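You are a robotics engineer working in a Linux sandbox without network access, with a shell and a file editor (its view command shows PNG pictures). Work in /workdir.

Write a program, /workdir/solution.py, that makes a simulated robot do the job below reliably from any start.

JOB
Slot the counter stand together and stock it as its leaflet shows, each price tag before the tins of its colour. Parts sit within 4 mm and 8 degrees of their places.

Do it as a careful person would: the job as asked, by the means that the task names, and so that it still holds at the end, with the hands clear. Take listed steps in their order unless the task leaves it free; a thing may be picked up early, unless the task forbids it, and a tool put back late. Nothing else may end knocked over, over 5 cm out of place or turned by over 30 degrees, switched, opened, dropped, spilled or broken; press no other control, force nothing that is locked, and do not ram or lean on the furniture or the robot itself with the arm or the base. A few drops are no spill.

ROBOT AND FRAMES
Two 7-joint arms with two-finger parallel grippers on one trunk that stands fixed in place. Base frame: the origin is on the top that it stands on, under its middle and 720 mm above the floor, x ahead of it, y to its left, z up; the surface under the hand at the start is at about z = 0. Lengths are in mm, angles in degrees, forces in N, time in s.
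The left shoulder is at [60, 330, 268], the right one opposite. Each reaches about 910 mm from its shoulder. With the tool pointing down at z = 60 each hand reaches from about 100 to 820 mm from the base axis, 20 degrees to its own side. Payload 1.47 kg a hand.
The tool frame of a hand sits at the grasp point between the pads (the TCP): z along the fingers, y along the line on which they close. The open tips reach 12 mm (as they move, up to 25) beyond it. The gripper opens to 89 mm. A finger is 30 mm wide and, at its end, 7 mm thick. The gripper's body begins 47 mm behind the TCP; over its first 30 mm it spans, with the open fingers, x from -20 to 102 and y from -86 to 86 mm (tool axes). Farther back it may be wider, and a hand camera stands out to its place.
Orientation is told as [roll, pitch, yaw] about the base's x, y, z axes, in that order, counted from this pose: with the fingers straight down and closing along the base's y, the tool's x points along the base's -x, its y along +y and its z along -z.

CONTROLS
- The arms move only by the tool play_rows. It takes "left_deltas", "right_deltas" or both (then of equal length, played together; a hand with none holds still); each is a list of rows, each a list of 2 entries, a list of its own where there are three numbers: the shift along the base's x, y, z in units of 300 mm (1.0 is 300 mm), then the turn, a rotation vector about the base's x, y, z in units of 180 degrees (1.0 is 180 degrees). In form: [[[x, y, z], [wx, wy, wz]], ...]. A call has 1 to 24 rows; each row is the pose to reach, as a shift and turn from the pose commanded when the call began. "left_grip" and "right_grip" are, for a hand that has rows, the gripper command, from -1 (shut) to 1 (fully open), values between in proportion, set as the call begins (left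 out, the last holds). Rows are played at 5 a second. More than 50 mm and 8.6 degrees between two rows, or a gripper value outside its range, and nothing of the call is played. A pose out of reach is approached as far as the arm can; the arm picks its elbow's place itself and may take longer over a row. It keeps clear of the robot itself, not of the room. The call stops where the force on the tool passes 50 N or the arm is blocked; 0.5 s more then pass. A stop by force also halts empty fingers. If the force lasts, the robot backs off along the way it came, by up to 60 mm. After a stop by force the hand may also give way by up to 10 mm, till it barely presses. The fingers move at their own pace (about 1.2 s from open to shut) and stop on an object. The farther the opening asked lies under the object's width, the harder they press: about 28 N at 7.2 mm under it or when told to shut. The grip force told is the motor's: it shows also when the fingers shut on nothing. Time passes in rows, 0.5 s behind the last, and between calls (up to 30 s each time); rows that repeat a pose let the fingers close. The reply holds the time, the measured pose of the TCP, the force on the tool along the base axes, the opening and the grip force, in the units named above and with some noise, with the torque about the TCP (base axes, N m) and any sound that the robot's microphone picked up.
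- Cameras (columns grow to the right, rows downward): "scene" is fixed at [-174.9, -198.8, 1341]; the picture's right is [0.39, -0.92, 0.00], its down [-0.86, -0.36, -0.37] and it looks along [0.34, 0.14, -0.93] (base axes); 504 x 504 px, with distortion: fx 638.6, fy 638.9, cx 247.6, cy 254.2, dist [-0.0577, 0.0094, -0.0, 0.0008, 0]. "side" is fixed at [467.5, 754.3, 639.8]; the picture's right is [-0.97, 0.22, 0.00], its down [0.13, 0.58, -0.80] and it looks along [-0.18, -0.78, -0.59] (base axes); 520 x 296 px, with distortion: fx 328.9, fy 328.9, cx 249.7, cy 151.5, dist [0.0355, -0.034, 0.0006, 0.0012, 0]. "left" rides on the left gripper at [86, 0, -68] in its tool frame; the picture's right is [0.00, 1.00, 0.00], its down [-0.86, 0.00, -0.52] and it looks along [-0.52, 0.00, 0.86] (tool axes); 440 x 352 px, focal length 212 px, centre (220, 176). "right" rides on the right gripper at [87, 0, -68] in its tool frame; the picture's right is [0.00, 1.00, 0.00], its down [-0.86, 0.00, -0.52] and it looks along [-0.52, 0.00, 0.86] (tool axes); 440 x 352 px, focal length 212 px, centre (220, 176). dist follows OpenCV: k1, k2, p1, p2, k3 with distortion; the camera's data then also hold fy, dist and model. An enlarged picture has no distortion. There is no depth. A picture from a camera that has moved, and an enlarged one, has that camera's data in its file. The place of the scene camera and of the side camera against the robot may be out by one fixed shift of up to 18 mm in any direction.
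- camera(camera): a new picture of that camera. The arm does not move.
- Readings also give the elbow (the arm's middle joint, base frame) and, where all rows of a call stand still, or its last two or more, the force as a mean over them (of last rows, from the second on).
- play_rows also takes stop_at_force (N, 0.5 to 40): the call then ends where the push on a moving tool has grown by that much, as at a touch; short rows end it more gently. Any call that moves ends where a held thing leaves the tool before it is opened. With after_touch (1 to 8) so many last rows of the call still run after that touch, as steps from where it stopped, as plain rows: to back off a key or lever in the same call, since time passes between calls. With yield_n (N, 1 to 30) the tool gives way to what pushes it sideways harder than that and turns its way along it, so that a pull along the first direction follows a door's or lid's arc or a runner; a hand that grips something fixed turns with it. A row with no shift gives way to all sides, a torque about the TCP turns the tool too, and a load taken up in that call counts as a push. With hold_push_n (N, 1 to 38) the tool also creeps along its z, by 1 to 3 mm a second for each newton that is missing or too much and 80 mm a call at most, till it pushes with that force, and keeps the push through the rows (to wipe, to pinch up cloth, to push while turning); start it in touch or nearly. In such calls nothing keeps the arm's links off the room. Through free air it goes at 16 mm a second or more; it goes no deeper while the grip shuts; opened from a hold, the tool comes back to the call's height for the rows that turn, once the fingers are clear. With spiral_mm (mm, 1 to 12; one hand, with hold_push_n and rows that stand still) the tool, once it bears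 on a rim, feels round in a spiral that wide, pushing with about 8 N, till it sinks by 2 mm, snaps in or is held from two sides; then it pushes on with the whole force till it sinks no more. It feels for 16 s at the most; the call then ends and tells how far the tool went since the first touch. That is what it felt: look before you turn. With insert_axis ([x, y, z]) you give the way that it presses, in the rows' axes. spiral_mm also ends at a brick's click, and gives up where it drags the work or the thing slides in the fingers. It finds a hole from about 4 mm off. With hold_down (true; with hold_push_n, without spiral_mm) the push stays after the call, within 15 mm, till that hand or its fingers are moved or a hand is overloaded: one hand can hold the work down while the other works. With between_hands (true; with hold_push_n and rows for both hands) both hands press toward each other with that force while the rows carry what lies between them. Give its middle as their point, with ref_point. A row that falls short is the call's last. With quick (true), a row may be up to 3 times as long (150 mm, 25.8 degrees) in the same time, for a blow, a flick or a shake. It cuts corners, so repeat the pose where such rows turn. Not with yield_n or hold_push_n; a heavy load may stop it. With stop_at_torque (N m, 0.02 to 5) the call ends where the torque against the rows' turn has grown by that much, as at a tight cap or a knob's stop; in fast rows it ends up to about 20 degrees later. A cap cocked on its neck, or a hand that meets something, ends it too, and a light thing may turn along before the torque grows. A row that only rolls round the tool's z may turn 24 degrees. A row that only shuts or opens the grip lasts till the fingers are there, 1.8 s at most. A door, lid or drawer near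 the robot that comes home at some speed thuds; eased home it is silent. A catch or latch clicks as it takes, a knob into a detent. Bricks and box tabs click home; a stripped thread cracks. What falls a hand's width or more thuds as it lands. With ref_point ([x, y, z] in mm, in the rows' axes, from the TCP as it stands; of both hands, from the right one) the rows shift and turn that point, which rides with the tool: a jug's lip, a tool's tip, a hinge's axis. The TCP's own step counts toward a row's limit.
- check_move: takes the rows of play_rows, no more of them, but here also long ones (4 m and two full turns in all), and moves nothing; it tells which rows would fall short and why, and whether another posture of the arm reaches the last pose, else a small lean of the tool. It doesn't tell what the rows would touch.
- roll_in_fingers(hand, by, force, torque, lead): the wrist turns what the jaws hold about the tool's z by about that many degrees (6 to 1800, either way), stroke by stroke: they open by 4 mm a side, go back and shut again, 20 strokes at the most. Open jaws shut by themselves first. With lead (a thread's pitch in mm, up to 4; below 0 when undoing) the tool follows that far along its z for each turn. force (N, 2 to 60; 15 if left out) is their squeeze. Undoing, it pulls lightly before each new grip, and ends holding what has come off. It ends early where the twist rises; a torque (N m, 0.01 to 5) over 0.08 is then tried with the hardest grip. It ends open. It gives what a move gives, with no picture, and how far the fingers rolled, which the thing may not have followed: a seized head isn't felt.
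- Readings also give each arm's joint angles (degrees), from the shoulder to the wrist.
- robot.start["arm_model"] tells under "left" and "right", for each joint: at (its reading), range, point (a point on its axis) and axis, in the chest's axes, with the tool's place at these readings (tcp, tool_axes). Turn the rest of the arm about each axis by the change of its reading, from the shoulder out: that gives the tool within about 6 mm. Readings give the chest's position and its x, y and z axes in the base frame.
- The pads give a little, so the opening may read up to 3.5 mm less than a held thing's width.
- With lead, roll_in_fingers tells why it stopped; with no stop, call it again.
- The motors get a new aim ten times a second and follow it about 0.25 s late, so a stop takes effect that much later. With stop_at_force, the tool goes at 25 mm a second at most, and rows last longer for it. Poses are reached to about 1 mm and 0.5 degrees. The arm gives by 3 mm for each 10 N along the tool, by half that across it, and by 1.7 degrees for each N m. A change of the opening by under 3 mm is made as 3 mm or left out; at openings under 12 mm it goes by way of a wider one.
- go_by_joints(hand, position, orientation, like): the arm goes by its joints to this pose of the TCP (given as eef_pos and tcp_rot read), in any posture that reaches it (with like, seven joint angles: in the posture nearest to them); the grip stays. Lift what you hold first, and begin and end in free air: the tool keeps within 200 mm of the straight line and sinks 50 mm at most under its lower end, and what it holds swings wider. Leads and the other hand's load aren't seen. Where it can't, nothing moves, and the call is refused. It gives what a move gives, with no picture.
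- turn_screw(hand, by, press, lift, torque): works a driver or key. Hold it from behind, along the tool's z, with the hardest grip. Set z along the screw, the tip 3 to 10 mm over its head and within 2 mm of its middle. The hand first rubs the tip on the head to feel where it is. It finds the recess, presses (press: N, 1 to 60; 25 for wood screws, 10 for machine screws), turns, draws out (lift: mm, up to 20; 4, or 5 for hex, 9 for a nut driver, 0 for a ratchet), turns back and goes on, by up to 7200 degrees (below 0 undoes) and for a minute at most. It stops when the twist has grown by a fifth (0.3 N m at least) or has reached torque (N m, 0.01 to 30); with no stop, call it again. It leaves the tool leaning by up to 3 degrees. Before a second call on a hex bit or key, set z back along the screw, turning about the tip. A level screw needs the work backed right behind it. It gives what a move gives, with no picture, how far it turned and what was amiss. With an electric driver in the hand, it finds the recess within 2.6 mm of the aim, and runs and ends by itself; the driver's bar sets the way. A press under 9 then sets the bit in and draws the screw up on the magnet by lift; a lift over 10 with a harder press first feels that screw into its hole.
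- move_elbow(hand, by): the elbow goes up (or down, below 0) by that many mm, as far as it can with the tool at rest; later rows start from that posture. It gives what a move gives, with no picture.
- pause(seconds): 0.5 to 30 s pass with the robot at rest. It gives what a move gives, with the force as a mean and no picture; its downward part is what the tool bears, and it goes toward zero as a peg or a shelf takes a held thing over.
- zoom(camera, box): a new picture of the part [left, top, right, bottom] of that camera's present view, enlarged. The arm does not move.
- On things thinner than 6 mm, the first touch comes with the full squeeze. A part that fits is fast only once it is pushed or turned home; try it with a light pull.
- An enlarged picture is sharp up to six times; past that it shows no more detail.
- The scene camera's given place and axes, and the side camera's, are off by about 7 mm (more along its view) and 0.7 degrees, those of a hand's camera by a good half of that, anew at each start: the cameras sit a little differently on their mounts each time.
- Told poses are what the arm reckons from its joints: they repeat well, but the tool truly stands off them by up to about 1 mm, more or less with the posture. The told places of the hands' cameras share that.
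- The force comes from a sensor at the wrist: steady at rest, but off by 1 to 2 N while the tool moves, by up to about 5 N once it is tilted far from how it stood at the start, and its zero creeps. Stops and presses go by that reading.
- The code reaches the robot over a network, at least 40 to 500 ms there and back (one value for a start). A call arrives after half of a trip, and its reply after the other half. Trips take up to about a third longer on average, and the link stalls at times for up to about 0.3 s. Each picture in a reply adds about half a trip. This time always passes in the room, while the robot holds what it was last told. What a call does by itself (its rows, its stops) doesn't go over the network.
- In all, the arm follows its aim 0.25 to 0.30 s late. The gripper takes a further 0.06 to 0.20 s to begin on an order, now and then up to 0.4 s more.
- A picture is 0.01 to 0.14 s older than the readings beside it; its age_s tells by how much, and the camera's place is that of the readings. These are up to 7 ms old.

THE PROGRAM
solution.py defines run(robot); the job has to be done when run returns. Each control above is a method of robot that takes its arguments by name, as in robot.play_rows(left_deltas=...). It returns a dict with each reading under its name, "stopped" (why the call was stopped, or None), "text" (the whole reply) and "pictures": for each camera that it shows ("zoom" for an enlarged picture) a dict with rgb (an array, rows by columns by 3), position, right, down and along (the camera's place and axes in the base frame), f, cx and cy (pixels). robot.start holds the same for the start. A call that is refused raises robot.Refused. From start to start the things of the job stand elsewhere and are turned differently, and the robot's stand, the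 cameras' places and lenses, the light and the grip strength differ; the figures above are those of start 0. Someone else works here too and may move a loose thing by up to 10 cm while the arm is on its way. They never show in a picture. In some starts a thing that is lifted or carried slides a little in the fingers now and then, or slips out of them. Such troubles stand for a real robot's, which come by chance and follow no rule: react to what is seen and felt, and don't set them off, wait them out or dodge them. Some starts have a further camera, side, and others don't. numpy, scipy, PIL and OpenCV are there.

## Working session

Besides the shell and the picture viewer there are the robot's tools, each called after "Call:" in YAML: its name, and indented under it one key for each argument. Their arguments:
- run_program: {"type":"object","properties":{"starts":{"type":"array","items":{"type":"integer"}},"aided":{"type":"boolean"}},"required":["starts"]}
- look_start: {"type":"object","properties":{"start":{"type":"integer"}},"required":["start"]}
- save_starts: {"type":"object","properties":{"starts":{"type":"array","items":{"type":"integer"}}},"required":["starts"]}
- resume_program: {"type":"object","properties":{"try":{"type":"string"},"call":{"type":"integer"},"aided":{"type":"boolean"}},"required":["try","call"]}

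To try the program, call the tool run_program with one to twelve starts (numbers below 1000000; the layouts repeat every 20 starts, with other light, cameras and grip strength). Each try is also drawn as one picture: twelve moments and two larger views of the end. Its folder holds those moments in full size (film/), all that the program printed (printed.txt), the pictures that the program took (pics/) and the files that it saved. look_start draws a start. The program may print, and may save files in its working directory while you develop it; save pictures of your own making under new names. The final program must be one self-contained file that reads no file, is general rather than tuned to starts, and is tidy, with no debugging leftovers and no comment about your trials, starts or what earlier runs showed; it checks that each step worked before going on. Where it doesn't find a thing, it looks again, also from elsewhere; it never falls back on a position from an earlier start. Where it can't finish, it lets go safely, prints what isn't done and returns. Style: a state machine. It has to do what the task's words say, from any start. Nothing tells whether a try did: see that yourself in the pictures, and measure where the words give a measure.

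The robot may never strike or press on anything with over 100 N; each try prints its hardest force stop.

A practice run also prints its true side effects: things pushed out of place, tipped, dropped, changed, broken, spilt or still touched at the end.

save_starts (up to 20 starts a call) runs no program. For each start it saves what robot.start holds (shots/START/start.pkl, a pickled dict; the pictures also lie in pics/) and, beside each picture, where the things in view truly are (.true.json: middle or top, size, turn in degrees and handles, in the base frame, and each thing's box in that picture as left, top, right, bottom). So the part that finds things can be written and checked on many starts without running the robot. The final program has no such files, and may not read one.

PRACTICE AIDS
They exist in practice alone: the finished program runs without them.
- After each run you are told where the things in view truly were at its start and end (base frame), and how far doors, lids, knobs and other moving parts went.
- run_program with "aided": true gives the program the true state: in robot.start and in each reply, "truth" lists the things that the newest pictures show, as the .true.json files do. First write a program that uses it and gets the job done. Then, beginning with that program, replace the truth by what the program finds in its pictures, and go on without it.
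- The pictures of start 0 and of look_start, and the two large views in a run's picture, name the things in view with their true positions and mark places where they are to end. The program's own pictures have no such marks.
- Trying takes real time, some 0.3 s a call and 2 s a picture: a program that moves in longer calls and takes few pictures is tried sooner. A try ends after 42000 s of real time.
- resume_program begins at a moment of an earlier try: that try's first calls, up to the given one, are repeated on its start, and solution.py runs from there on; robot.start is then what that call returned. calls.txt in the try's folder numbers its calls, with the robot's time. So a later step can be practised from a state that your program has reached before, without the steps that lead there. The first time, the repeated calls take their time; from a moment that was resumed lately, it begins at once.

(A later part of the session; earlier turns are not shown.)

```bash
cd /workdir && cat src/40_vision.py
```

```text
# ------------------------------------------------------------------ vision

# Under white light: log(red / green) and log(blue / green), the share of both that is
# left in glare, and the greatest brightness against the table's.
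COLOURS = {"strawberry": (0.95, -0.17, 0.3, 2), "pandan": (-1.2, -0.03, 0.17, 2), "vanilla": (0.12, -0.38, 0.6, 2),
           "red": (1.4, -0.2, 0.3, 1), "brown": (0.45, -0.25, 0.6, 0.6), "orange": (0.62, -1.0, 0.65, 2),
           "cream": (0.12, -0.34, 0.65, 2), "wood": (0.27, -0.6, 0.65, 1.2), "grey": (0, 0, 0.65, 0.55),
           "blue": (-0.2, 1.1, 0.5, 1), "paper": (0.02, -0.1, 0.65, 2)}
ANY_WAY = np.ones(6)
ANY_TURN = pose_of(turn=Rotation.random(600, 0).as_rotvec(degrees=True))


def told_pose(picture):
    return frame(picture["position"], picture["down"], picture["along"])


class Camera:
    """A camera; `pose` is how it truly sits against its told place."""

    def __init__(self, name, picture):
        self.name, self.pose, self.cast = name, np.eye(4), np.zeros(2)
        self.whole = View(Station(self, told_pose(picture)), picture)
        self.balance(self.whole)

    def balance(self, view):
        """Learn the colour cast from the bright, pale parts of a wide view."""
        pale = (view.brightness > 0.6) & (norm(view.chroma) < 0.4)
        if pale.any():
            self.cast = np.median(view.chroma[pale], axis=0)


class Station:
    """Where a camera stood for one or more views, and what parts of the robot were in the way."""

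    def __init__(self, camera, pose, screens=()):
        self.camera, self.pose, self.screens = camera, pose, list(screens)


class View:
    """A picture, and how things in the model show in it."""

    def __init__(self, station, picture):
        self.station, self.camera = station, station.camera
        self.focal, self.centre = picture["f"], np.array([picture["cx"], picture["cy"]]) - 0.5
        self.rgb = cv2.GaussianBlur(np.asarray(picture["rgb"], np.float32), (0, 0), 0.7)
        self.size = np.array(self.rgb.shape[1::-1])
        self.maps, self.edge_maps = {}, {}

    @property
    def eye(self):
        return self.station.pose @ self.camera.pose

    def pixels(self, points):
        local = apply(inv(self.eye), points.reshape(-1, 3)).reshape(points.shape)
        return self.centre + local[..., :2] * (self.focal / np.maximum(local[..., 2:], 1))

    def rays(self, pixels):
        """Directions through the pixels, in the camera's axes."""
        return np.column_stack([(pixels - self.centre) / self.focal, np.ones(len(pixels))])

    def pixel_size(self, points):
        return np.maximum(apply(inv(self.eye), points)[..., 2], 20) / self.focal

    def read(self, image, points):
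        """The image's values where the points show; zero outside it."""
        back = inv(self.eye)
        across, down, depth = back[:3, :3] @ points.reshape(-1, 3).T + back[:3, 3:]
        scale = self.focal / np.maximum(depth, 1)
        column, row = across * scale + self.centre[0] + 0.5, down * scale + self.centre[1] + 0.5
        inside = np.flatnonzero((column > 0) & (column < self.size[0]) & (row > 0) & (row < self.size[1]))
        values = np.zeros(depth.shape + image.shape[2:], np.float32)
        values[inside] = image[row[inside].astype(int), column[inside].astype(int)]
        return values.reshape(points.shape[:-1] + image.shape[2:])

    def sees(self, points, bodies, own=None):
        pixels = self.pixels(points)
        seen = ((pixels > 3) & (pixels < self.size - 4)).all(-1)
        for body in [*bodies, *self.station.screens]:
            if seen.any():
                seen[seen] = ~body.hides(self.eye[:3, 3], points[seen], -0.3 if body is own else 1.2)
        return seen

    # colours

    @cached_property
    def chroma(self):
        logs = np.log(self.rgb + 6)
        return logs[..., ::2] - logs[..., 1:2]

    @cached_property
    def brightness(self):
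        return self.rgb.max(-1) / max(np.percentile(self.rgb[::4, ::4].max(-1), 90), 1)

    def likeness(self, colour):
        """For each pixel, from 0 to 1, how well it has that colour, in light or in shade."""
        if colour not in self.maps:
            *tint, palest, brightest = COLOURS[colour]
            chroma = self.chroma - self.camera.cast
            depth = np.clip(chroma @ tint / max(np.dot(tint, tint), 1e-6), palest, 2.2)
            off = norm(chroma - depth[..., None] * tint) / (0.07 + 0.17 * depth * max(norm(tint), 0.3))
            self.maps[colour] = np.float32((self.brightness < brightest) / (1 + off**4))
        return self.maps[colour]

    def beside(self, colour):
        """For each pixel, how much an edge there speaks for a thing of that colour."""
        if ("beside", colour) not in self.maps:
            near = cv2.dilate(cv2.blur(self.likeness(colour), (3, 3)), np.ones((7, 7)))
            self.maps["beside", colour] = np.minimum(0.3 + near, 1)
        return self.maps["beside", colour]

    # edges

    @cached_property
    def slopes(self):
        """The squared colour gradient, with its direction as a doubled angle, against the grain."""
        across, down = cv2.Sobel(self.rgb, -1, 1, 0) / 8, cv2.Sobel(self.rgb, -1, 0, 1) / 8
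        slopes = np.dstack([(across**2 - down**2).sum(-1), 2 * (across * down).sum(-1)])
        return slopes / np.float32(np.clip(8 * np.percentile(norm(slopes[::3, ::3]), 35), 0.8, 12))

    @cached_property
    def crests(self):
        power = norm(self.slopes)
        return self.slopes * ((power / (cv2.dilate(power, np.ones((3, 3))) + 1e-6)) ** 3 / (power + 2))[..., None]

    def edge_map(self, colour, blur):
        """Thin edges by that colour, with their directions, spread over about `blur` pixels."""
        blur = 1.5 ** max(round(np.log(blur) / np.log(1.5)), 0)
        if (colour, blur) not in self.edge_maps:
            self.edge_maps = {key: edges for key, edges in self.edge_maps.items() if key[0] == colour}
            spread = cv2.GaussianBlur(self.crests * self.beside(colour)[..., None], (0, 0), blur) * np.float32(1.8 * blur)
            self.edge_maps[colour, blur] = np.float16(spread / np.maximum(norm(spread), 1)[..., None])
        return self.edge_maps[colour, blur]

    def outline(self, body, bodies):
        """The body's edge points in sight, their directions (camera axes) and normals in the picture."""
        into_view = inv(self.eye) @ body.pose
        dots, ways = body.shape.edges(inv(into_view)[:3, 3])
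        ways = ways @ into_view[:3, :3].T
        planes = np.cross(unit(apply(into_view, dots)), ways)
        kept = (norm(planes) > 0.2) & self.sees(apply(body.pose, dots), bodies, body)
        return dots[kept], ways[kept], unit(planes[kept, :2])

    def match(self, body, bodies, reach):
        """Edge points of the body, the sight plane of the picture's edge by each, and where there is one."""
        dots, ways, normals = self.outline(body, bodies)
        if not len(dots):
            return dots, ways, np.zeros(0, bool)
        points = apply(body.pose, dots)
        pixels, reach = self.pixels(points), np.clip(reach / self.pixel_size(points), 1.5, 40)[:, None]
        steps = span(np.ceil(reach.max()) + 1, 1)
        spots = np.float32(pixels[:, None] + steps[:, None] * normals[:, None])
        slopes = cv2.remap(self.slopes, spots, None, cv2.INTER_CUBIC)
        strength = np.sqrt(np.maximum(2 * (slopes * doubled(normals)[:, None]).sum(-1) - norm(slopes), 0))
        before, at, after = strength[:, :-2], strength[:, 1:-1], strength[:, 2:]
        offsets = steps[1:-1] + 0.5 * (after - before) / np.maximum(2 * at - before - after, 1e-6)
        merit = ((at >= before) & (at > after) & (at > 1) & (np.abs(offsets) < reach)) * at / (at + 2)
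        merit *= cv2.remap(self.beside(body.colour), spots[:, 1:-1], None, cv2.INTER_LINEAR)
        merit /= 1 + 2 * (offsets / reach) ** 2
        offset = np.take_along_axis(offsets, merit.argmax(-1)[:, None], -1)
        return dots, unit(np.cross(self.rays(pixels + offset * normals), ways)), merit.max(-1) > 0


def doubled(normals):
    return np.stack([normals[..., 0] ** 2 - normals[..., 1] ** 2, 2 * normals[..., 0] * normals[..., 1]], -1)


def thinned(count, most):
    """Indices of at most so many of `count` items, evenly spread."""
    return np.linspace(0, count - 1, min(count, most)).astype(int)


def best_of(results):
    """The (merit, pose) with the highest merit."""
    return max(results, key=lambda result: result[0])


def leverage(pose, points, normals):
    """How far a shift or turn of the pose, in its own axes, moves the points along the normals."""
    moments = np.radians(np.cross(points - pose[:3, 3], normals))
    return np.hstack([normals @ pose[:3, :3], moments @ pose[:3, :3]])


def fit(views, shown, bodies, play, reaches=(2.5, 1.5, 1, 0.7)):
    """Move things until the edges of the `shown` bodies lie on those in the views.

    `play` gives, for each body, view or camera that may move, how far it may well
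    be off in each of its own six directions. Returns the same for what doubt is left.
    """
    things = list(play)
    starts, scale = [thing.pose for thing in things], np.concatenate([play[thing] for thing in things])
    state = np.zeros(len(scale))
    for reach in reaches:
        matches = [(view, body, *view.match(body, bodies, reach)) for view in views for body in shown]
        for _ in range(4):
            stiffness, pull = np.eye(len(state)), -state
            for view, body, dots, planes, found in matches:
                points, normals = apply(body.pose, dots[found]), planes[found] @ view.eye[:3, :3].T
                misses, grain = ((points - view.eye[:3, 3]) * normals).sum(-1), view.pixel_size(points)
                rows = np.zeros((len(points), len(things), 6))
                for index, thing in enumerate(things):
                    if thing in (body, body.base):
                        rows[:, index] = leverage(thing.pose, points, normals)
                    elif thing in (view.station, view.camera):
                        rows[:, index] = -leverage(view.eye, points, normals)
                rows = rows.reshape(len(points), len(state)) * scale
                weights = (1 + (misses / np.maximum(0.6 * reach, grain)) ** 2) ** -2 / (0.5 + 2 * grain**2)
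                stiffness, pull = stiffness + rows.T * weights @ rows, pull - rows.T @ (weights * misses)
            state = state + np.linalg.solve(stiffness, pull)
            for thing, start, step in zip(things, starts, (state * scale).reshape(-1, 6)):
                thing.pose = start @ pose_of(step[:3], step[3:])
    return dict(zip(things, (np.sqrt(np.diag(inv(stiffness))) * scale).reshape(-1, 6)))


def evidence(views, body, bodies, poses, blur):
    """How well the edges, and how well the colour, bear out each of the poses near the body's own."""
    total, weight = np.zeros((2, len(poses))), 0.1
    for view in views:
        dots, _, normals = view.outline(body, bodies)
        skin = body.shape.skin[view.sees(apply(body.pose, body.shape.skin), bodies, body)]
        if len(dots) and len(skin):
            some, share = thinned(len(dots), 200), min(4 * len(dots) / len(body.shape.dots), 1)
            edges = view.edge_map(body.colour, blur / view.pixel_size(body.place))
            edges = view.read(edges, apply(poses, dots[some]))
            colour = view.read(view.likeness(body.colour), apply(poses, skin[thinned(len(skin), 80)]))
            total += share * np.array([(edges * doubled(normals[some])).sum(-1).mean(-1), colour.mean(-1)])
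            weight += share
    return total / weight


def merit_of(views, body, bodies):
    """From 0 to 1, how plainly the views show the body where the model has it."""
    return np.sqrt(max(evidence(views, body, bodies, body.pose[None], 0.6).prod(), 0))


def upside_down(views, tin, bodies):
    """Whether the model has the tin's coloured lid where the views show its bare bottom."""
    votes = 0
    for view, end in itertools.product(views, (-1, 1)):
        points = apply(tin.pose, circle(0, 0, end * TIN_HEIGHT / 2, TIN_RADIUS / 2))
        if angle(view.eye[:3, 3] - points[0], end * tin.pose[:3, 2]) < 75:
            votes += end * (view.read(view.likeness(tin.colour), points[view.sees(points, bodies, tin)]) - 0.2).sum()
    return votes < -2


def share_in_sight(views, body, bodies):
    return sum(len(view.outline(body, bodies)[0]) for view in views) / len(body.shape.dots)


def scan(views, body, bodies, poses, blur):
    """Put the body in the one of the poses that best suits the views."""
    body.pose = poses[evidence(views, body, bodies, poses, blur).mean(0).argmax()]


def climb(views, body, bodies, play, rounds=6):
    """Move the body, within about its play, to where it best suits the views; returns its merit there."""
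    chance, size = np.random.default_rng(0), norm(body.shape.high - body.shape.low) / 2
    start, state = body.pose, np.zeros(6)
    for turn in range(rounds):
        states = state + chance.normal(size=(300, 6)) * np.linspace(0, 1, 300)[:, None] ** 0.6 * 0.62**turn
        poses = start @ pose_of(*np.split(states * play, 2, axis=1))
        blur = max(0.3 * 0.62**turn * max(*play[:3], size * np.radians(max(play[3:]))), 0.5)
        best = (evidence(views, body, bodies, poses, blur).mean(0) - 0.002 * (states**2) @ (play > 0)).argmax()
        body.pose, state = poses[best], states[best]
    fit(views, [body], bodies, {body: play / 2}, (2, 1))
    return merit_of(views, body, bodies)


def open_pixels(view, body, bodies, height):
    """1 for each pixel where the body could show at that height, and not be taken for a like one."""
    others = [other for other in bodies if other is not body]
    alike = [other for other in others if other.colour and (other.shape is not RACK or body.shape in (TIN, TAG))
             and norm(np.subtract(COLOURS[other.colour], COLOURS[body.colour])[:2]) < 0.5
             and (other.colour == "grey") == (body.colour == "grey")]
    columns, rows = (np.arange(1.5, size, 4) for size in view.size)
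    eye, rays = view.eye[:3, 3], view.rays(grid(rows, columns)[:, ::-1]) @ view.eye[:3, :3].T
    rays *= (height - eye[2]) / np.minimum(rays[:, 2:], -0.1)
    free = view.sees(eye + rays, others)
    for other in alike:
        free &= ~other.hides(eye, eye + 2 * rays, 2)
    return cv2.resize(np.float32(free).reshape(len(rows), -1), tuple(view.size), interpolation=cv2.INTER_NEAREST)


def search(views, body, bodies, places, turns, play, tries=4, sunk=5):
    """Put the body where it best suits the views, from among the places and turns; returns its merit.

    It may seem to be `sunk` so far into the table or into other things.
    """
    shape, chance, others = body.shape, np.random.default_rng(0), [other for other in bodies if other is not body]
    marks, some = shape.skin[thinned(len(shape.skin), 40)], thinned(len(shape.dots), 90)
    masks = [open_pixels(view, body, bodies, places[:, 2].mean() + 2) for view in views]
    maps = [np.dstack([mask * view.likeness(body.colour), mask]) for view, mask in zip(views, masks)]

    def coloured(points):
        hits, counts = sum(view.read(image, points).mean(-2) for view, image in zip(views, maps)).T
        return hits / (counts + 0.5)

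    def buried(poses):
        points = apply(poses, marks)
        return (np.min([points[..., 2], *(other.distance(points, 0) for other in others)], 0) < -sunk).mean(-1)

    def rated(poses):
        dots, ends = apply(poses, shape.dots[some]), apply(poses, shape.dots[some] + shape.ways[some])
        hits = counts = 0
        for view, mask in zip(views, masks):
            edges = view.edge_map(body.colour, 0.35 * max(play[:3]) / view.pixel_size(dots[0, 0])) * mask[..., None]
            hits -= (view.read(edges, dots) * doubled(unit(view.pixels(ends) - view.pixels(dots)))).sum(-1).mean(-1)
            counts += view.read(mask, dots).mean(-1)
        return coloured(apply(poses, marks)) + 1.5 * hits / (counts + 0.5) - 3 * buried(poses)

    cloud = chance.permutation(apply(turns, marks).reshape(-1, 3))[:32]
    places = places[np.argsort(-coloured(places[:, None] + 0.8 * cloud))[:max(16000 // len(turns), 100)]]
    poses = (pose_of(places)[:, None] @ turns).reshape(-1, 4, 4)
    poses = poses[np.argsort(-coloured(apply(poses, marks)))[:5000]]
    scores, results = rated(poses), []
    for turn, count in enumerate((300, 200, 150, 100, 60, 40, 30, 20) if turns is ANY_TURN else ()):
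        steps = chance.normal(size=(count, 3000 // count, 6)) * play * 0.85**turn
        steps[:, 0] = 0
        poses = poses[np.argsort(-scores)[:count], None] @ pose_of(steps[..., :3], steps[..., 3:])
        scores = rated(poses.reshape(-1, 4, 4)).reshape(count, -1)
        poses, scores = poses[range(count), scores.argmax(-1)], scores.max(-1)
    spots, sidesteps = apply(poses, marks), pose_of(play[:3] * grid(span(4, 0.4), span(3, 0.4), [0]))
    for last in [False] * tries + [True]:
        body.pose = best_of(results)[1] if last else poses[scores.argmax()]
        if last:
            scan(views, body, [*others, body], body.pose @ sidesteps, 0.3 * play[1])
        scores[norm(spots - spots[scores.argmax()]).mean(-1) < 2 * max(play[:3])] = -1
        merit = climb(views, body, [*others, body], play) - 2 * buried(body.pose)
        taken = any(other.colour == body.colour and other.distance(body.place[None])[0] < 3 for other in others)
        results.append((0 if taken else merit, body.pose))
    merit, body.pose = best_of(results)
    return merit


def read_plan_view(views, leaflet, bodies, poses):
    """Put the leaflet where its picture from above shows best; returns the flavours' order and a score."""
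    def spots(xs, ys):
        return apply(poses @ PLAN_VIEW, PLAN_SCALE * grid(xs, ys, [0]))

    discs, dark = spots((-RING_X, 0, RING_X), (-RING_Y, RING_Y)), spots((-93, -31, 31, 93), (-78, -48, 18, 48, 80))
    tints, darkness, weight = 0, 0, 0.3
    for view in views:
        seen = view.read(open_pixels(view, leaflet, bodies, 45), discs).min(-1)
        likeness = np.dstack([cv2.blur(view.likeness(flavour), (3, 3)) for flavour in FLAVOURS])
        tints = tints + seen[:, None, None] * view.read(likeness, discs)
        darkness = darkness + seen * (view.read(view.brightness, dark) < 0.5).mean(-1)
        weight = weight + seen
    columns = (tints / weight[:, None, None]).reshape(-1, 3, 2, 3).min(2)
    orders = list(itertools.permutations(range(3)))
    scores = np.array([(columns[:, range(3), order].prod(-1) * darkness / weight) ** 0.25 for order in orders])
    order, best = np.unravel_index(scores.argmax(), scores.shape)
    leaflet.pose = poses[best]
    return [FLAVOURS[index] for index in orders[order]], scores.max()
```

```bash
cd /workdir && cat src/90_job.py src/65_seats.py
```

```text
# ----------------------------------------------------------- state machine

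class State(Enum):
    """Each state is the name of its method in Job."""
    DRAW_IN = "draw_in"
    CALIBRATE = "calibrate"
    CHART = "chart"
    CHOOSE = "choose"
    REACH = "reach"
    GRASP = "grasp"
    SLIDE = "slide"
    CARRY = "carry"
    HAND_OVER = "hand_over"
    AIM = "aim"
    LOWER = "lower"
    PRESS = "press"
    EASE_OFF = "ease_off"
    SET_DOWN = "set_down"
    RELEASE = "release"
    CHECK = "check"
    INSPECT = "inspect"
    RECOVER = "recover"
    GIVE_UP = "give_up"
    DONE = None


class Job:
    """The state machine. Each state does one step, checks it, and returns the next state."""

    SEAT_SHIFT, SEAT_TURN, SIDE_LEAN = 3.2, 6.5, 1.5  # how well a part has to sit
    MOST_TRIES, MOST_SETBACKS = 12, 40
    NUDGES = 1.5 * np.array([0 * X, 0 * X, X, -X, Y, -Y])  # added to the aim, after so many misses

    def __init__(self, robot):
        self.cell = Cell(robot)
        self.layout = self.planner = None
        self.seats, self.move = [], None
        self.spot = None  # the tool pose at which the hand is to work next
        self.resume, self.setbacks, self.misses = State.DRAW_IN, 0, 0

    def run(self, state=State.DRAW_IN):
        while state is not State.DONE:
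            try:
                state = getattr(self, state.value)()
            except Setback as setback:
                print(f"Setback: {setback}.")
                self.setbacks, self.cell.whim = self.setbacks + 1, min(self.cell.whim + 12, 48)
                state = State.RECOVER if self.setbacks < self.MOST_SETBACKS else State.GIVE_UP

    # getting to know the place

    def draw_in(self):
        for arm in self.cell.arms.values():
            arm.draw_in()
        self.resume = State.CALIBRATE
        return self.resume

    def calibrate(self):
        self.cell.forget()
        self.layout = Layout(self.cell)
        self.planner = Planner(self.cell, self.layout)
        self.layout.take_overview()
        self.layout.find_anywhere(self.layout.foot, np.arange(0, 360, 7.5))
        self.layout.calibrate()
        return State.CHART

    def chart(self):
        self.layout.find_surroundings()
        self.layout.find_boards()
        self.layout.find_goods()
        self.seats = seats_for(self.layout.flavours)
        self.resume, self.cell.whim, self.layout.overview = State.INSPECT, 0, []
        return State.CHOOSE

    # one part

    def choose(self):
        seat = next((seat for seat in self.seats if seat.part is None), None)
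        if seat is None:
            return State.INSPECT
        seat.tries += 1
        if seat.tries > self.MOST_TRIES:
            return State.GIVE_UP
        self.layout.update(seat.name)
        self.move, self.misses = self.planner.next_move(seat), 0
        return State.REACH

    def hover(self, pose, grip):
        """Bring the hand over the place where it holds the part in that pose."""
        arm, part, tool = self.move.arm, self.move.part, pose @ grip
        self.spot = tool
        height = clear_height(part.shape, pose, [body for body in self.cell.obstacles() if body is not part])
        arm.travel(*posture(arm.hand, moved(tool, np.outer((height, height / 2, 0), way_up(tool)))))

    def second_look(self, pose, towards):
        """A station of the other hand's camera, or else of the scene's, to see the part at about that pose."""
        arm = self.move.arm
        busy = posture(arm.hand, moved(pose @ self.move.grip, np.outer((0, 70, 140), Z)))
        try:
            return self.cell.look(edge_points(self.move.part), towards, [arm.other],
                                  np.vstack([arm.joints, busy[~np.isnan(busy[:, 0])]]))
        except Unseen:
            return self.cell.station("scene")

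    def confirm(self):
        """Measure the loose part under the hand; False if it isn't there."""
        cell, part = self.cell, self.move.part
        views = cell.shoot(cell.station(self.move.arm.hand), part.corners, 1)
        if share_in_sight(views, part, cell.known()) < 0.15:
            views += cell.shoot(self.second_look(part.pose, SLANTS), part.corners, 1)
        return self.layout.confirm(views, part, resting_play(part))

    def reach(self):
        move, planned = self.move, self.move.part.pose
        move.arm.set_gap(move.width + move.play)
        self.hover(planned, move.grip)
        if not self.layout.audit(self.cell.shoot(self.cell.station(move.arm.hand))):
            return State.CHOOSE
        return State.GRASP if self.confirm() and np.less(apart(planned, move.part.pose), (6, 20)).all() else State.CHOOSE

    def close_on(self, move, pose):
        """Bring the fingers round the part, which has that pose, and shut them."""
        arm, tool = move.arm, pose @ move.grip
        arm.glide(moved(tool, 45 * way_up(tool)), 15)
        arm.feel_to(tool, 4)
        arm.set_gap(0)
        if not -3.5 < arm.gap - move.width < 3:
            arm.set_gap(max(arm.gap, move.width) + move.play)
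            raise Setback(f"the fingers missed the {move.part.name}")
        arm.other.load = None
        arm.load, arm.hold = move.part, inv(move.grip)

    def let_go(self, move):
        arm = move.arm
        arm.load = None
        arm.set_gap(move.width + move.play)
        arm.glide(moved(arm.target, 45 * way_up(arm.target)), 8)

    def check_hold(self):
        arm = self.move.arm
        if arm.gap < self.move.width / 2:
            self.layout.lose(arm.load)
            arm.load = self.spot = None
            raise Setback(f"the {self.move.part.name} slipped out of the fingers")

    def height(self):
        """How high the part is over its goal."""
        return self.move.part.place[2] - self.move.goal[2, 3]

    def engaged(self):
        """Whether the part is so far in its seat that pulling it out could take others along."""
        move = self.move
        return bool(move.seat and self.height() < move.seat.lead - 7 and apart(move.part.pose, move.goal)[1] < 12
                    and norm((move.part.pose - move.goal)[:2, 3]) < 8)

    def grasp(self):
        move, arm, source = self.move, self.move.arm, self.layout.squared(self.move.part)
        self.close_on(move, source)
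        if move.slides:
            return State.SLIDE
        if self.engaged():
            return State.AIM
        tool = arm.target
        arm.feel_to(moved(tool, 30 * Z), force=15)
        arm.glide(moved(tool, clear_height(move.part.shape, source, self.cell.obstacles()) * Z), 15)
        return State.CARRY

    def slide(self):
        arm = self.move.arm
        arm.feel_to(moved(arm.target, 2 * Z), force=15)
        arm.feel_to(moved(arm.target, (self.move.goal - self.move.part.pose)[:3, 3] * [1, 1, 0]), force=10)
        return State.SET_DOWN

    def carry(self):
        move = self.move
        self.check_hold()
        self.hover(move.goal, inv(move.arm.hold))
        self.check_hold()
        return State.HAND_OVER if move.then else State.AIM if move.seat else State.SET_DOWN

    def hand_over(self):
        """Hold the part out, measure it, and take it with the other hand."""
        cell, part, give, take = self.cell, self.move.part, self.move, self.move.then
        give.arm.glide(give.goal @ inv(give.arm.hold), 15)
        take.arm.set_gap(take.width + 2 * take.play)
        tool = part.pose @ take.grip
        start = posture(take.arm.hand, moved(tool, [PASSING_WAY * way_up(tool)]))[0]
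        take.arm.follow(None if np.isnan(start[0]) else take.arm.route(start))
        views = [view for hand in HANDS for view in cell.shoot(cell.station(hand), part.corners, 1)]
        self.check_hold()
        scan(views, part, cell.known(), slid(give.arm.tool, give.arm.hold, 12), 1.5)
        if climb(views, part, cell.known(), 3 * ANY_WAY) < self.layout.SURE:
            raise Setback(f"the {part.name} is not seen in the fingers")
        give.arm.hold = inv(give.arm.tool) @ part.pose
        self.close_on(take, part.pose)
        self.move, self.misses = take, 0
        self.let_go(give)
        give.arm.park()
        return State.CARRY

    def watch(self):
        """Views of the seat and the part, from the working hand and from the other one."""
        move, arm, cell = self.move, self.move.arm, self.cell
        corners = apply(move.goal, move.part.shape.corners)
        points = np.vstack([corners, corners + (move.seat.lead + 6) * Z, move.goal[:3, 3] + grid(*[(-40, 40)] * 3)])
        views, ways = cell.shoot(cell.station(arm.hand), points, 1), move.seat.watched_from(self.layout.foot)
        for towards in [ways] if share_in_sight(views, move.part, cell.known()) > 0.1 else [ways[:1], ways[-1:]]:
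            views += cell.shoot(self.second_look(move.goal, towards), points, 1)
        return views

    def aim(self):
        """Come down to just over the seat, and measure how the part hangs against it."""
        move, arm, part, foot = self.move, self.move.arm, self.move.part, self.layout.foot
        in_foot, before = inv(foot.pose) @ move.goal, foot.pose
        if self.height() > move.seat.lead + 8:
            self.layout.follow_foot(self.cell.shoot(self.cell.station(arm.hand)))
            move.goal = foot.pose @ in_foot
            if apart(before, foot.pose)[0] > 8:
                return State.CARRY
            arm.feel_to(moved(move.goal @ inv(arm.hold), (move.seat.lead + 6) * Z))
        merit = self.layout.gauge(self.watch(), part, held_play(arm.hold),
                                  slid(arm.tool, arm.hold, 32 if self.misses else 16))
        move.goal = foot.pose @ in_foot
        self.check_hold()
        if merit < self.layout.SURE:
            raise Setback(f"the {part.name} is not seen in the fingers")
        arm.hold = inv(arm.tool) @ part.pose
        if hand_room((move.goal @ inv(arm.hold))[None], arm.gap, self.cell.obstacles())[0] < -1:
            raise Setback(f"the {part.name} has slid too far in the fingers")
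        return State.LOWER

    def lower(self):
        """Lead the part into its seat with a light touch."""
        move, arm = self.move, self.move.arm
        for offset in move.seat.way_from(self.height()):
            offset = self.layout.foot.pose[:3, :3] @ (offset + self.NUDGES[self.misses % len(self.NUDGES)])
            if arm.glide(moved(move.goal @ inv(arm.hold), offset), 2, stop_at_force=min(8 + 2 * self.misses, 20)):
                return State.EASE_OFF
        return State.PRESS

    def press(self):
        """Press the part down until it bears, and tell by the depth whether it is home."""
        move, arm = self.move, self.move.arm
        weight = arm.force[2]
        for force in move.seat.pushes:
            stopped = arm.glide(moved(move.goal @ inv(arm.hold), -(5 + 0.45 * force) * Z), 2, stop_at_force=force)
            self.check_hold()
            if self.height() < 1.5:
                break
        if self.height() > 2.5 or not (stopped or arm.force[2] > weight + 3):
            return State.EASE_OFF
        if arm.force[2] > weight + 2:
            arm.glide(moved(arm.tool, 0.5 * Z))
        return State.RELEASE

    def ease_off(self):
        """Draw back a little from what is in the part's way, to measure again."""
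        self.check_hold()
        self.misses += 1
        if self.misses >= len(self.NUDGES):
            raise Setback(f"the {self.move.part.name} did not go home")
        self.move.arm.glide(moved(self.move.arm.tool, 4 * Z))
        return State.AIM

    def set_down(self):
        """Let the part down in a spare place until it bears."""
        arm = self.move.arm
        tool = moved(arm.target, -2 * Z) if self.move.slides else self.move.goal @ inv(arm.hold)
        if not self.move.slides:
            arm.feel_to(moved(tool, 10 * Z), 4)
        weight = arm.force[2]
        if not (arm.glide(moved(tool, -8 * Z), 2, stop_at_force=4) or arm.force[2] > weight + 2):
            raise Setback(f"the {self.move.part.name} found nothing to rest on")
        self.check_hold()
        return State.RELEASE

    def release(self):
        self.let_go(self.move)
        return State.CHECK

    def check(self):
        move, arm, part = self.move, self.move.arm, self.move.part
        if move.seat is None:
            self.confirm()
        elif self.layout.gauge(self.watch(), part, resting_play(part)) < self.layout.SURE:
            self.layout.lose(part)
        elif self.sits(part, move.seat):
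            move.seat.part, self.cell.whim = part, 0
            part.rest_on(self.layout.foot)
        self.spot = None
        arm.rise()
        return State.CHOOSE

    def sits(self, part, seat):
        pose = inv(self.layout.foot.pose @ seat.pose) @ part.pose
        turn = max(angle(pose[:3, 2], Z), 0 if part.shape is TIN else angle(np.abs(pose[:3, 0]), X))
        return norm(pose[:3, 3]) < self.SEAT_SHIFT and turn < (
            self.SIDE_LEAN if part.shape is SIDE and part.base is None else self.SEAT_TURN)

    # the end, and trouble

    def inspect(self):
        """Look over all that is built; what is out of its seat is done again."""
        layout, done = self.layout, [seat for seat in self.seats if seat.part]
        views = layout.look_at_stand()
        for seat in done:
            if layout.gauge(views, seat.part, resting_play(seat.part)) < layout.SURE or not self.sits(seat.part, seat):
                layout.lose(seat.part)
                seat.part = None
        if not all(seat.part for seat in self.seats):
            return State.CHOOSE
        for arm in self.cell.arms.values():
            arm.park()
        print("The stand is built and stocked.")
        return State.DONE

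    def recover(self):
        """Get the hands clear; then go on with the part in hand, put it aside, or take stock."""
        move = self.move
        if move and move.arm.load:
            self.check_hold()
            if self.engaged():
                return State.RELEASE
        for arm in self.cell.arms.values():
            arm.rise()
        self.misses += 1
        if move and move.arm.load and self.misses < 3 and not move.slides:
            return State.CARRY
        if self.spot is not None:
            move.arm.sore_spots.append(self.spot)
            self.spot = None
            if not move.arm.load and move.part.pose is not None:
                self.layout.lose(move.part)
        if not (move and move.arm.load):
            return self.resume
        self.move = self.planner.put_aside(move) or move
        return State.CARRY if self.misses < 12 else State.GIVE_UP

    def give_up(self):
        """Set down what is held, clear the hands and tell what is left to do."""
        if self.move and self.move.arm.load:
            arm, aside = self.move.arm, not self.engaged() and self.planner.put_aside(self.move)
            with suppress(Setback):
                if aside:
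                    self.hover(aside.goal, aside.grip)
            with suppress(Setback):
                arm.glide(moved(arm.tool, -arm.load.corners[:, 2].min() * Z), 3, stop_at_force=4)
                self.let_go(self.move)
        for arm in self.cell.arms.values():
            with suppress(Setback):
                arm.rise()
                arm.park()
        left = [seat.name for seat in self.seats if seat.part is None] if self.seats else ["the whole stand"]
        print("Not done:", ", ".join(left) or "the last look over the stand")
        return State.DONE


def run(robot):
    Job(robot).run()
# ------------------------------------------------------------------- seats

@dataclass
class Seat:
    """A part's place in the stand, in the foot's frame."""
    name: str
    pose: np.ndarray
    way_in: np.ndarray  # offsets from the place, from just clear of the seat to past all that may catch
    pushes: tuple = (15, 24)  # the forces to try in pressing the part home
    part: Body = None
    tries: int = 0

    @property
    def lead(self):
        return self.way_in[0, 2]

    def way_from(self, height):
        """What is left of the way in, for a part at that height."""
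        passed = max((self.way_in[:, 2] >= height).sum(), 1)
        return [np.minimum(self.way_in[passed - 1], (0, 0, height)), *self.way_in[passed:]]

    def poses(self, shape):
        """The part's poses in this seat that look alike, each with a cost for facing another way."""
        turns = span(180, 18)[1:] if shape is TIN else np.array([0] if shape is SIDE else [0, 180])
        return [(self.pose @ pose_of(turn=turn * Z), 0.06 * abs(turn)) for turn in turns]

    def watched_from(self, foot):
        """Directions from which a part in this seat shows its face."""
        turns = (-35, 0, 35, 145, 180, 215) if "board" in self.name else (-50, -25, 0, 25, 50)
        return [(foot.pose @ self.pose @ pose_of(turn=turn * Z))[:3, :3] @ (0, -1, 0.9) for turn in turns]


def seats_for(flavours):
    """The seats in the order of the leaflet's steps, for the flavours from left to right."""
    def straight(first_mouth, last_mouth):
        return np.outer((first_mouth + 4, last_mouth - 6), Z)

    side_z, groove, clip = PLATE_TOP + SIDE.high[2], GROOVE_TOP - PLATE_TOP, 2 * TAG_HALF[2] - TAG_BRIDGE
    seats = [Seat("side board", pose_of((x, 0, side_z), 90 * Z), straight(groove, groove))
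             for x in (-GROOVE_X, GROOVE_X)]
    for name in ("header", "middle", "front"):
        (y, floor), (height, depth) = SIDE_SLOTS[name], CROSS_BOARDS[name]
        top = side_z + floor - depth + height
        way_in = straight(side_rim(y + MOUTH_HALF) - floor + depth, side_rim(y) - floor)
        if name == "header":  # the sides rock until it holds them, so it straddles them beside their slots first
            way_in = np.array([way_in[0] - 4 * Y, (0, -4, depth - 8), (0, 0, depth - 12), way_in[1]])
        seats.append(Seat(f"{name} board", pose_of((0, y, top - height / 2)), way_in))
    columns = list(zip(flavours, (-RING_X, 0, RING_X)))
    seats += [Seat(f"{flavour} tag", pose_of((x, y, top + TAG_BRIDGE - TAG_HALF[2])), straight(clip, clip))
              for flavour, x in columns]
    ring = straight(RING_HEIGHT, RING_HEIGHT + 2)
    return seats + [Seat(f"{flavour} tin", pose_of((x, row, floor + TIN_HEIGHT / 2)), ring, (8, 16))
                    for row, floor in ((RING_Y, STEP_TOP), (-RING_Y, PLATE_TOP)) for flavour, x in columns]
```

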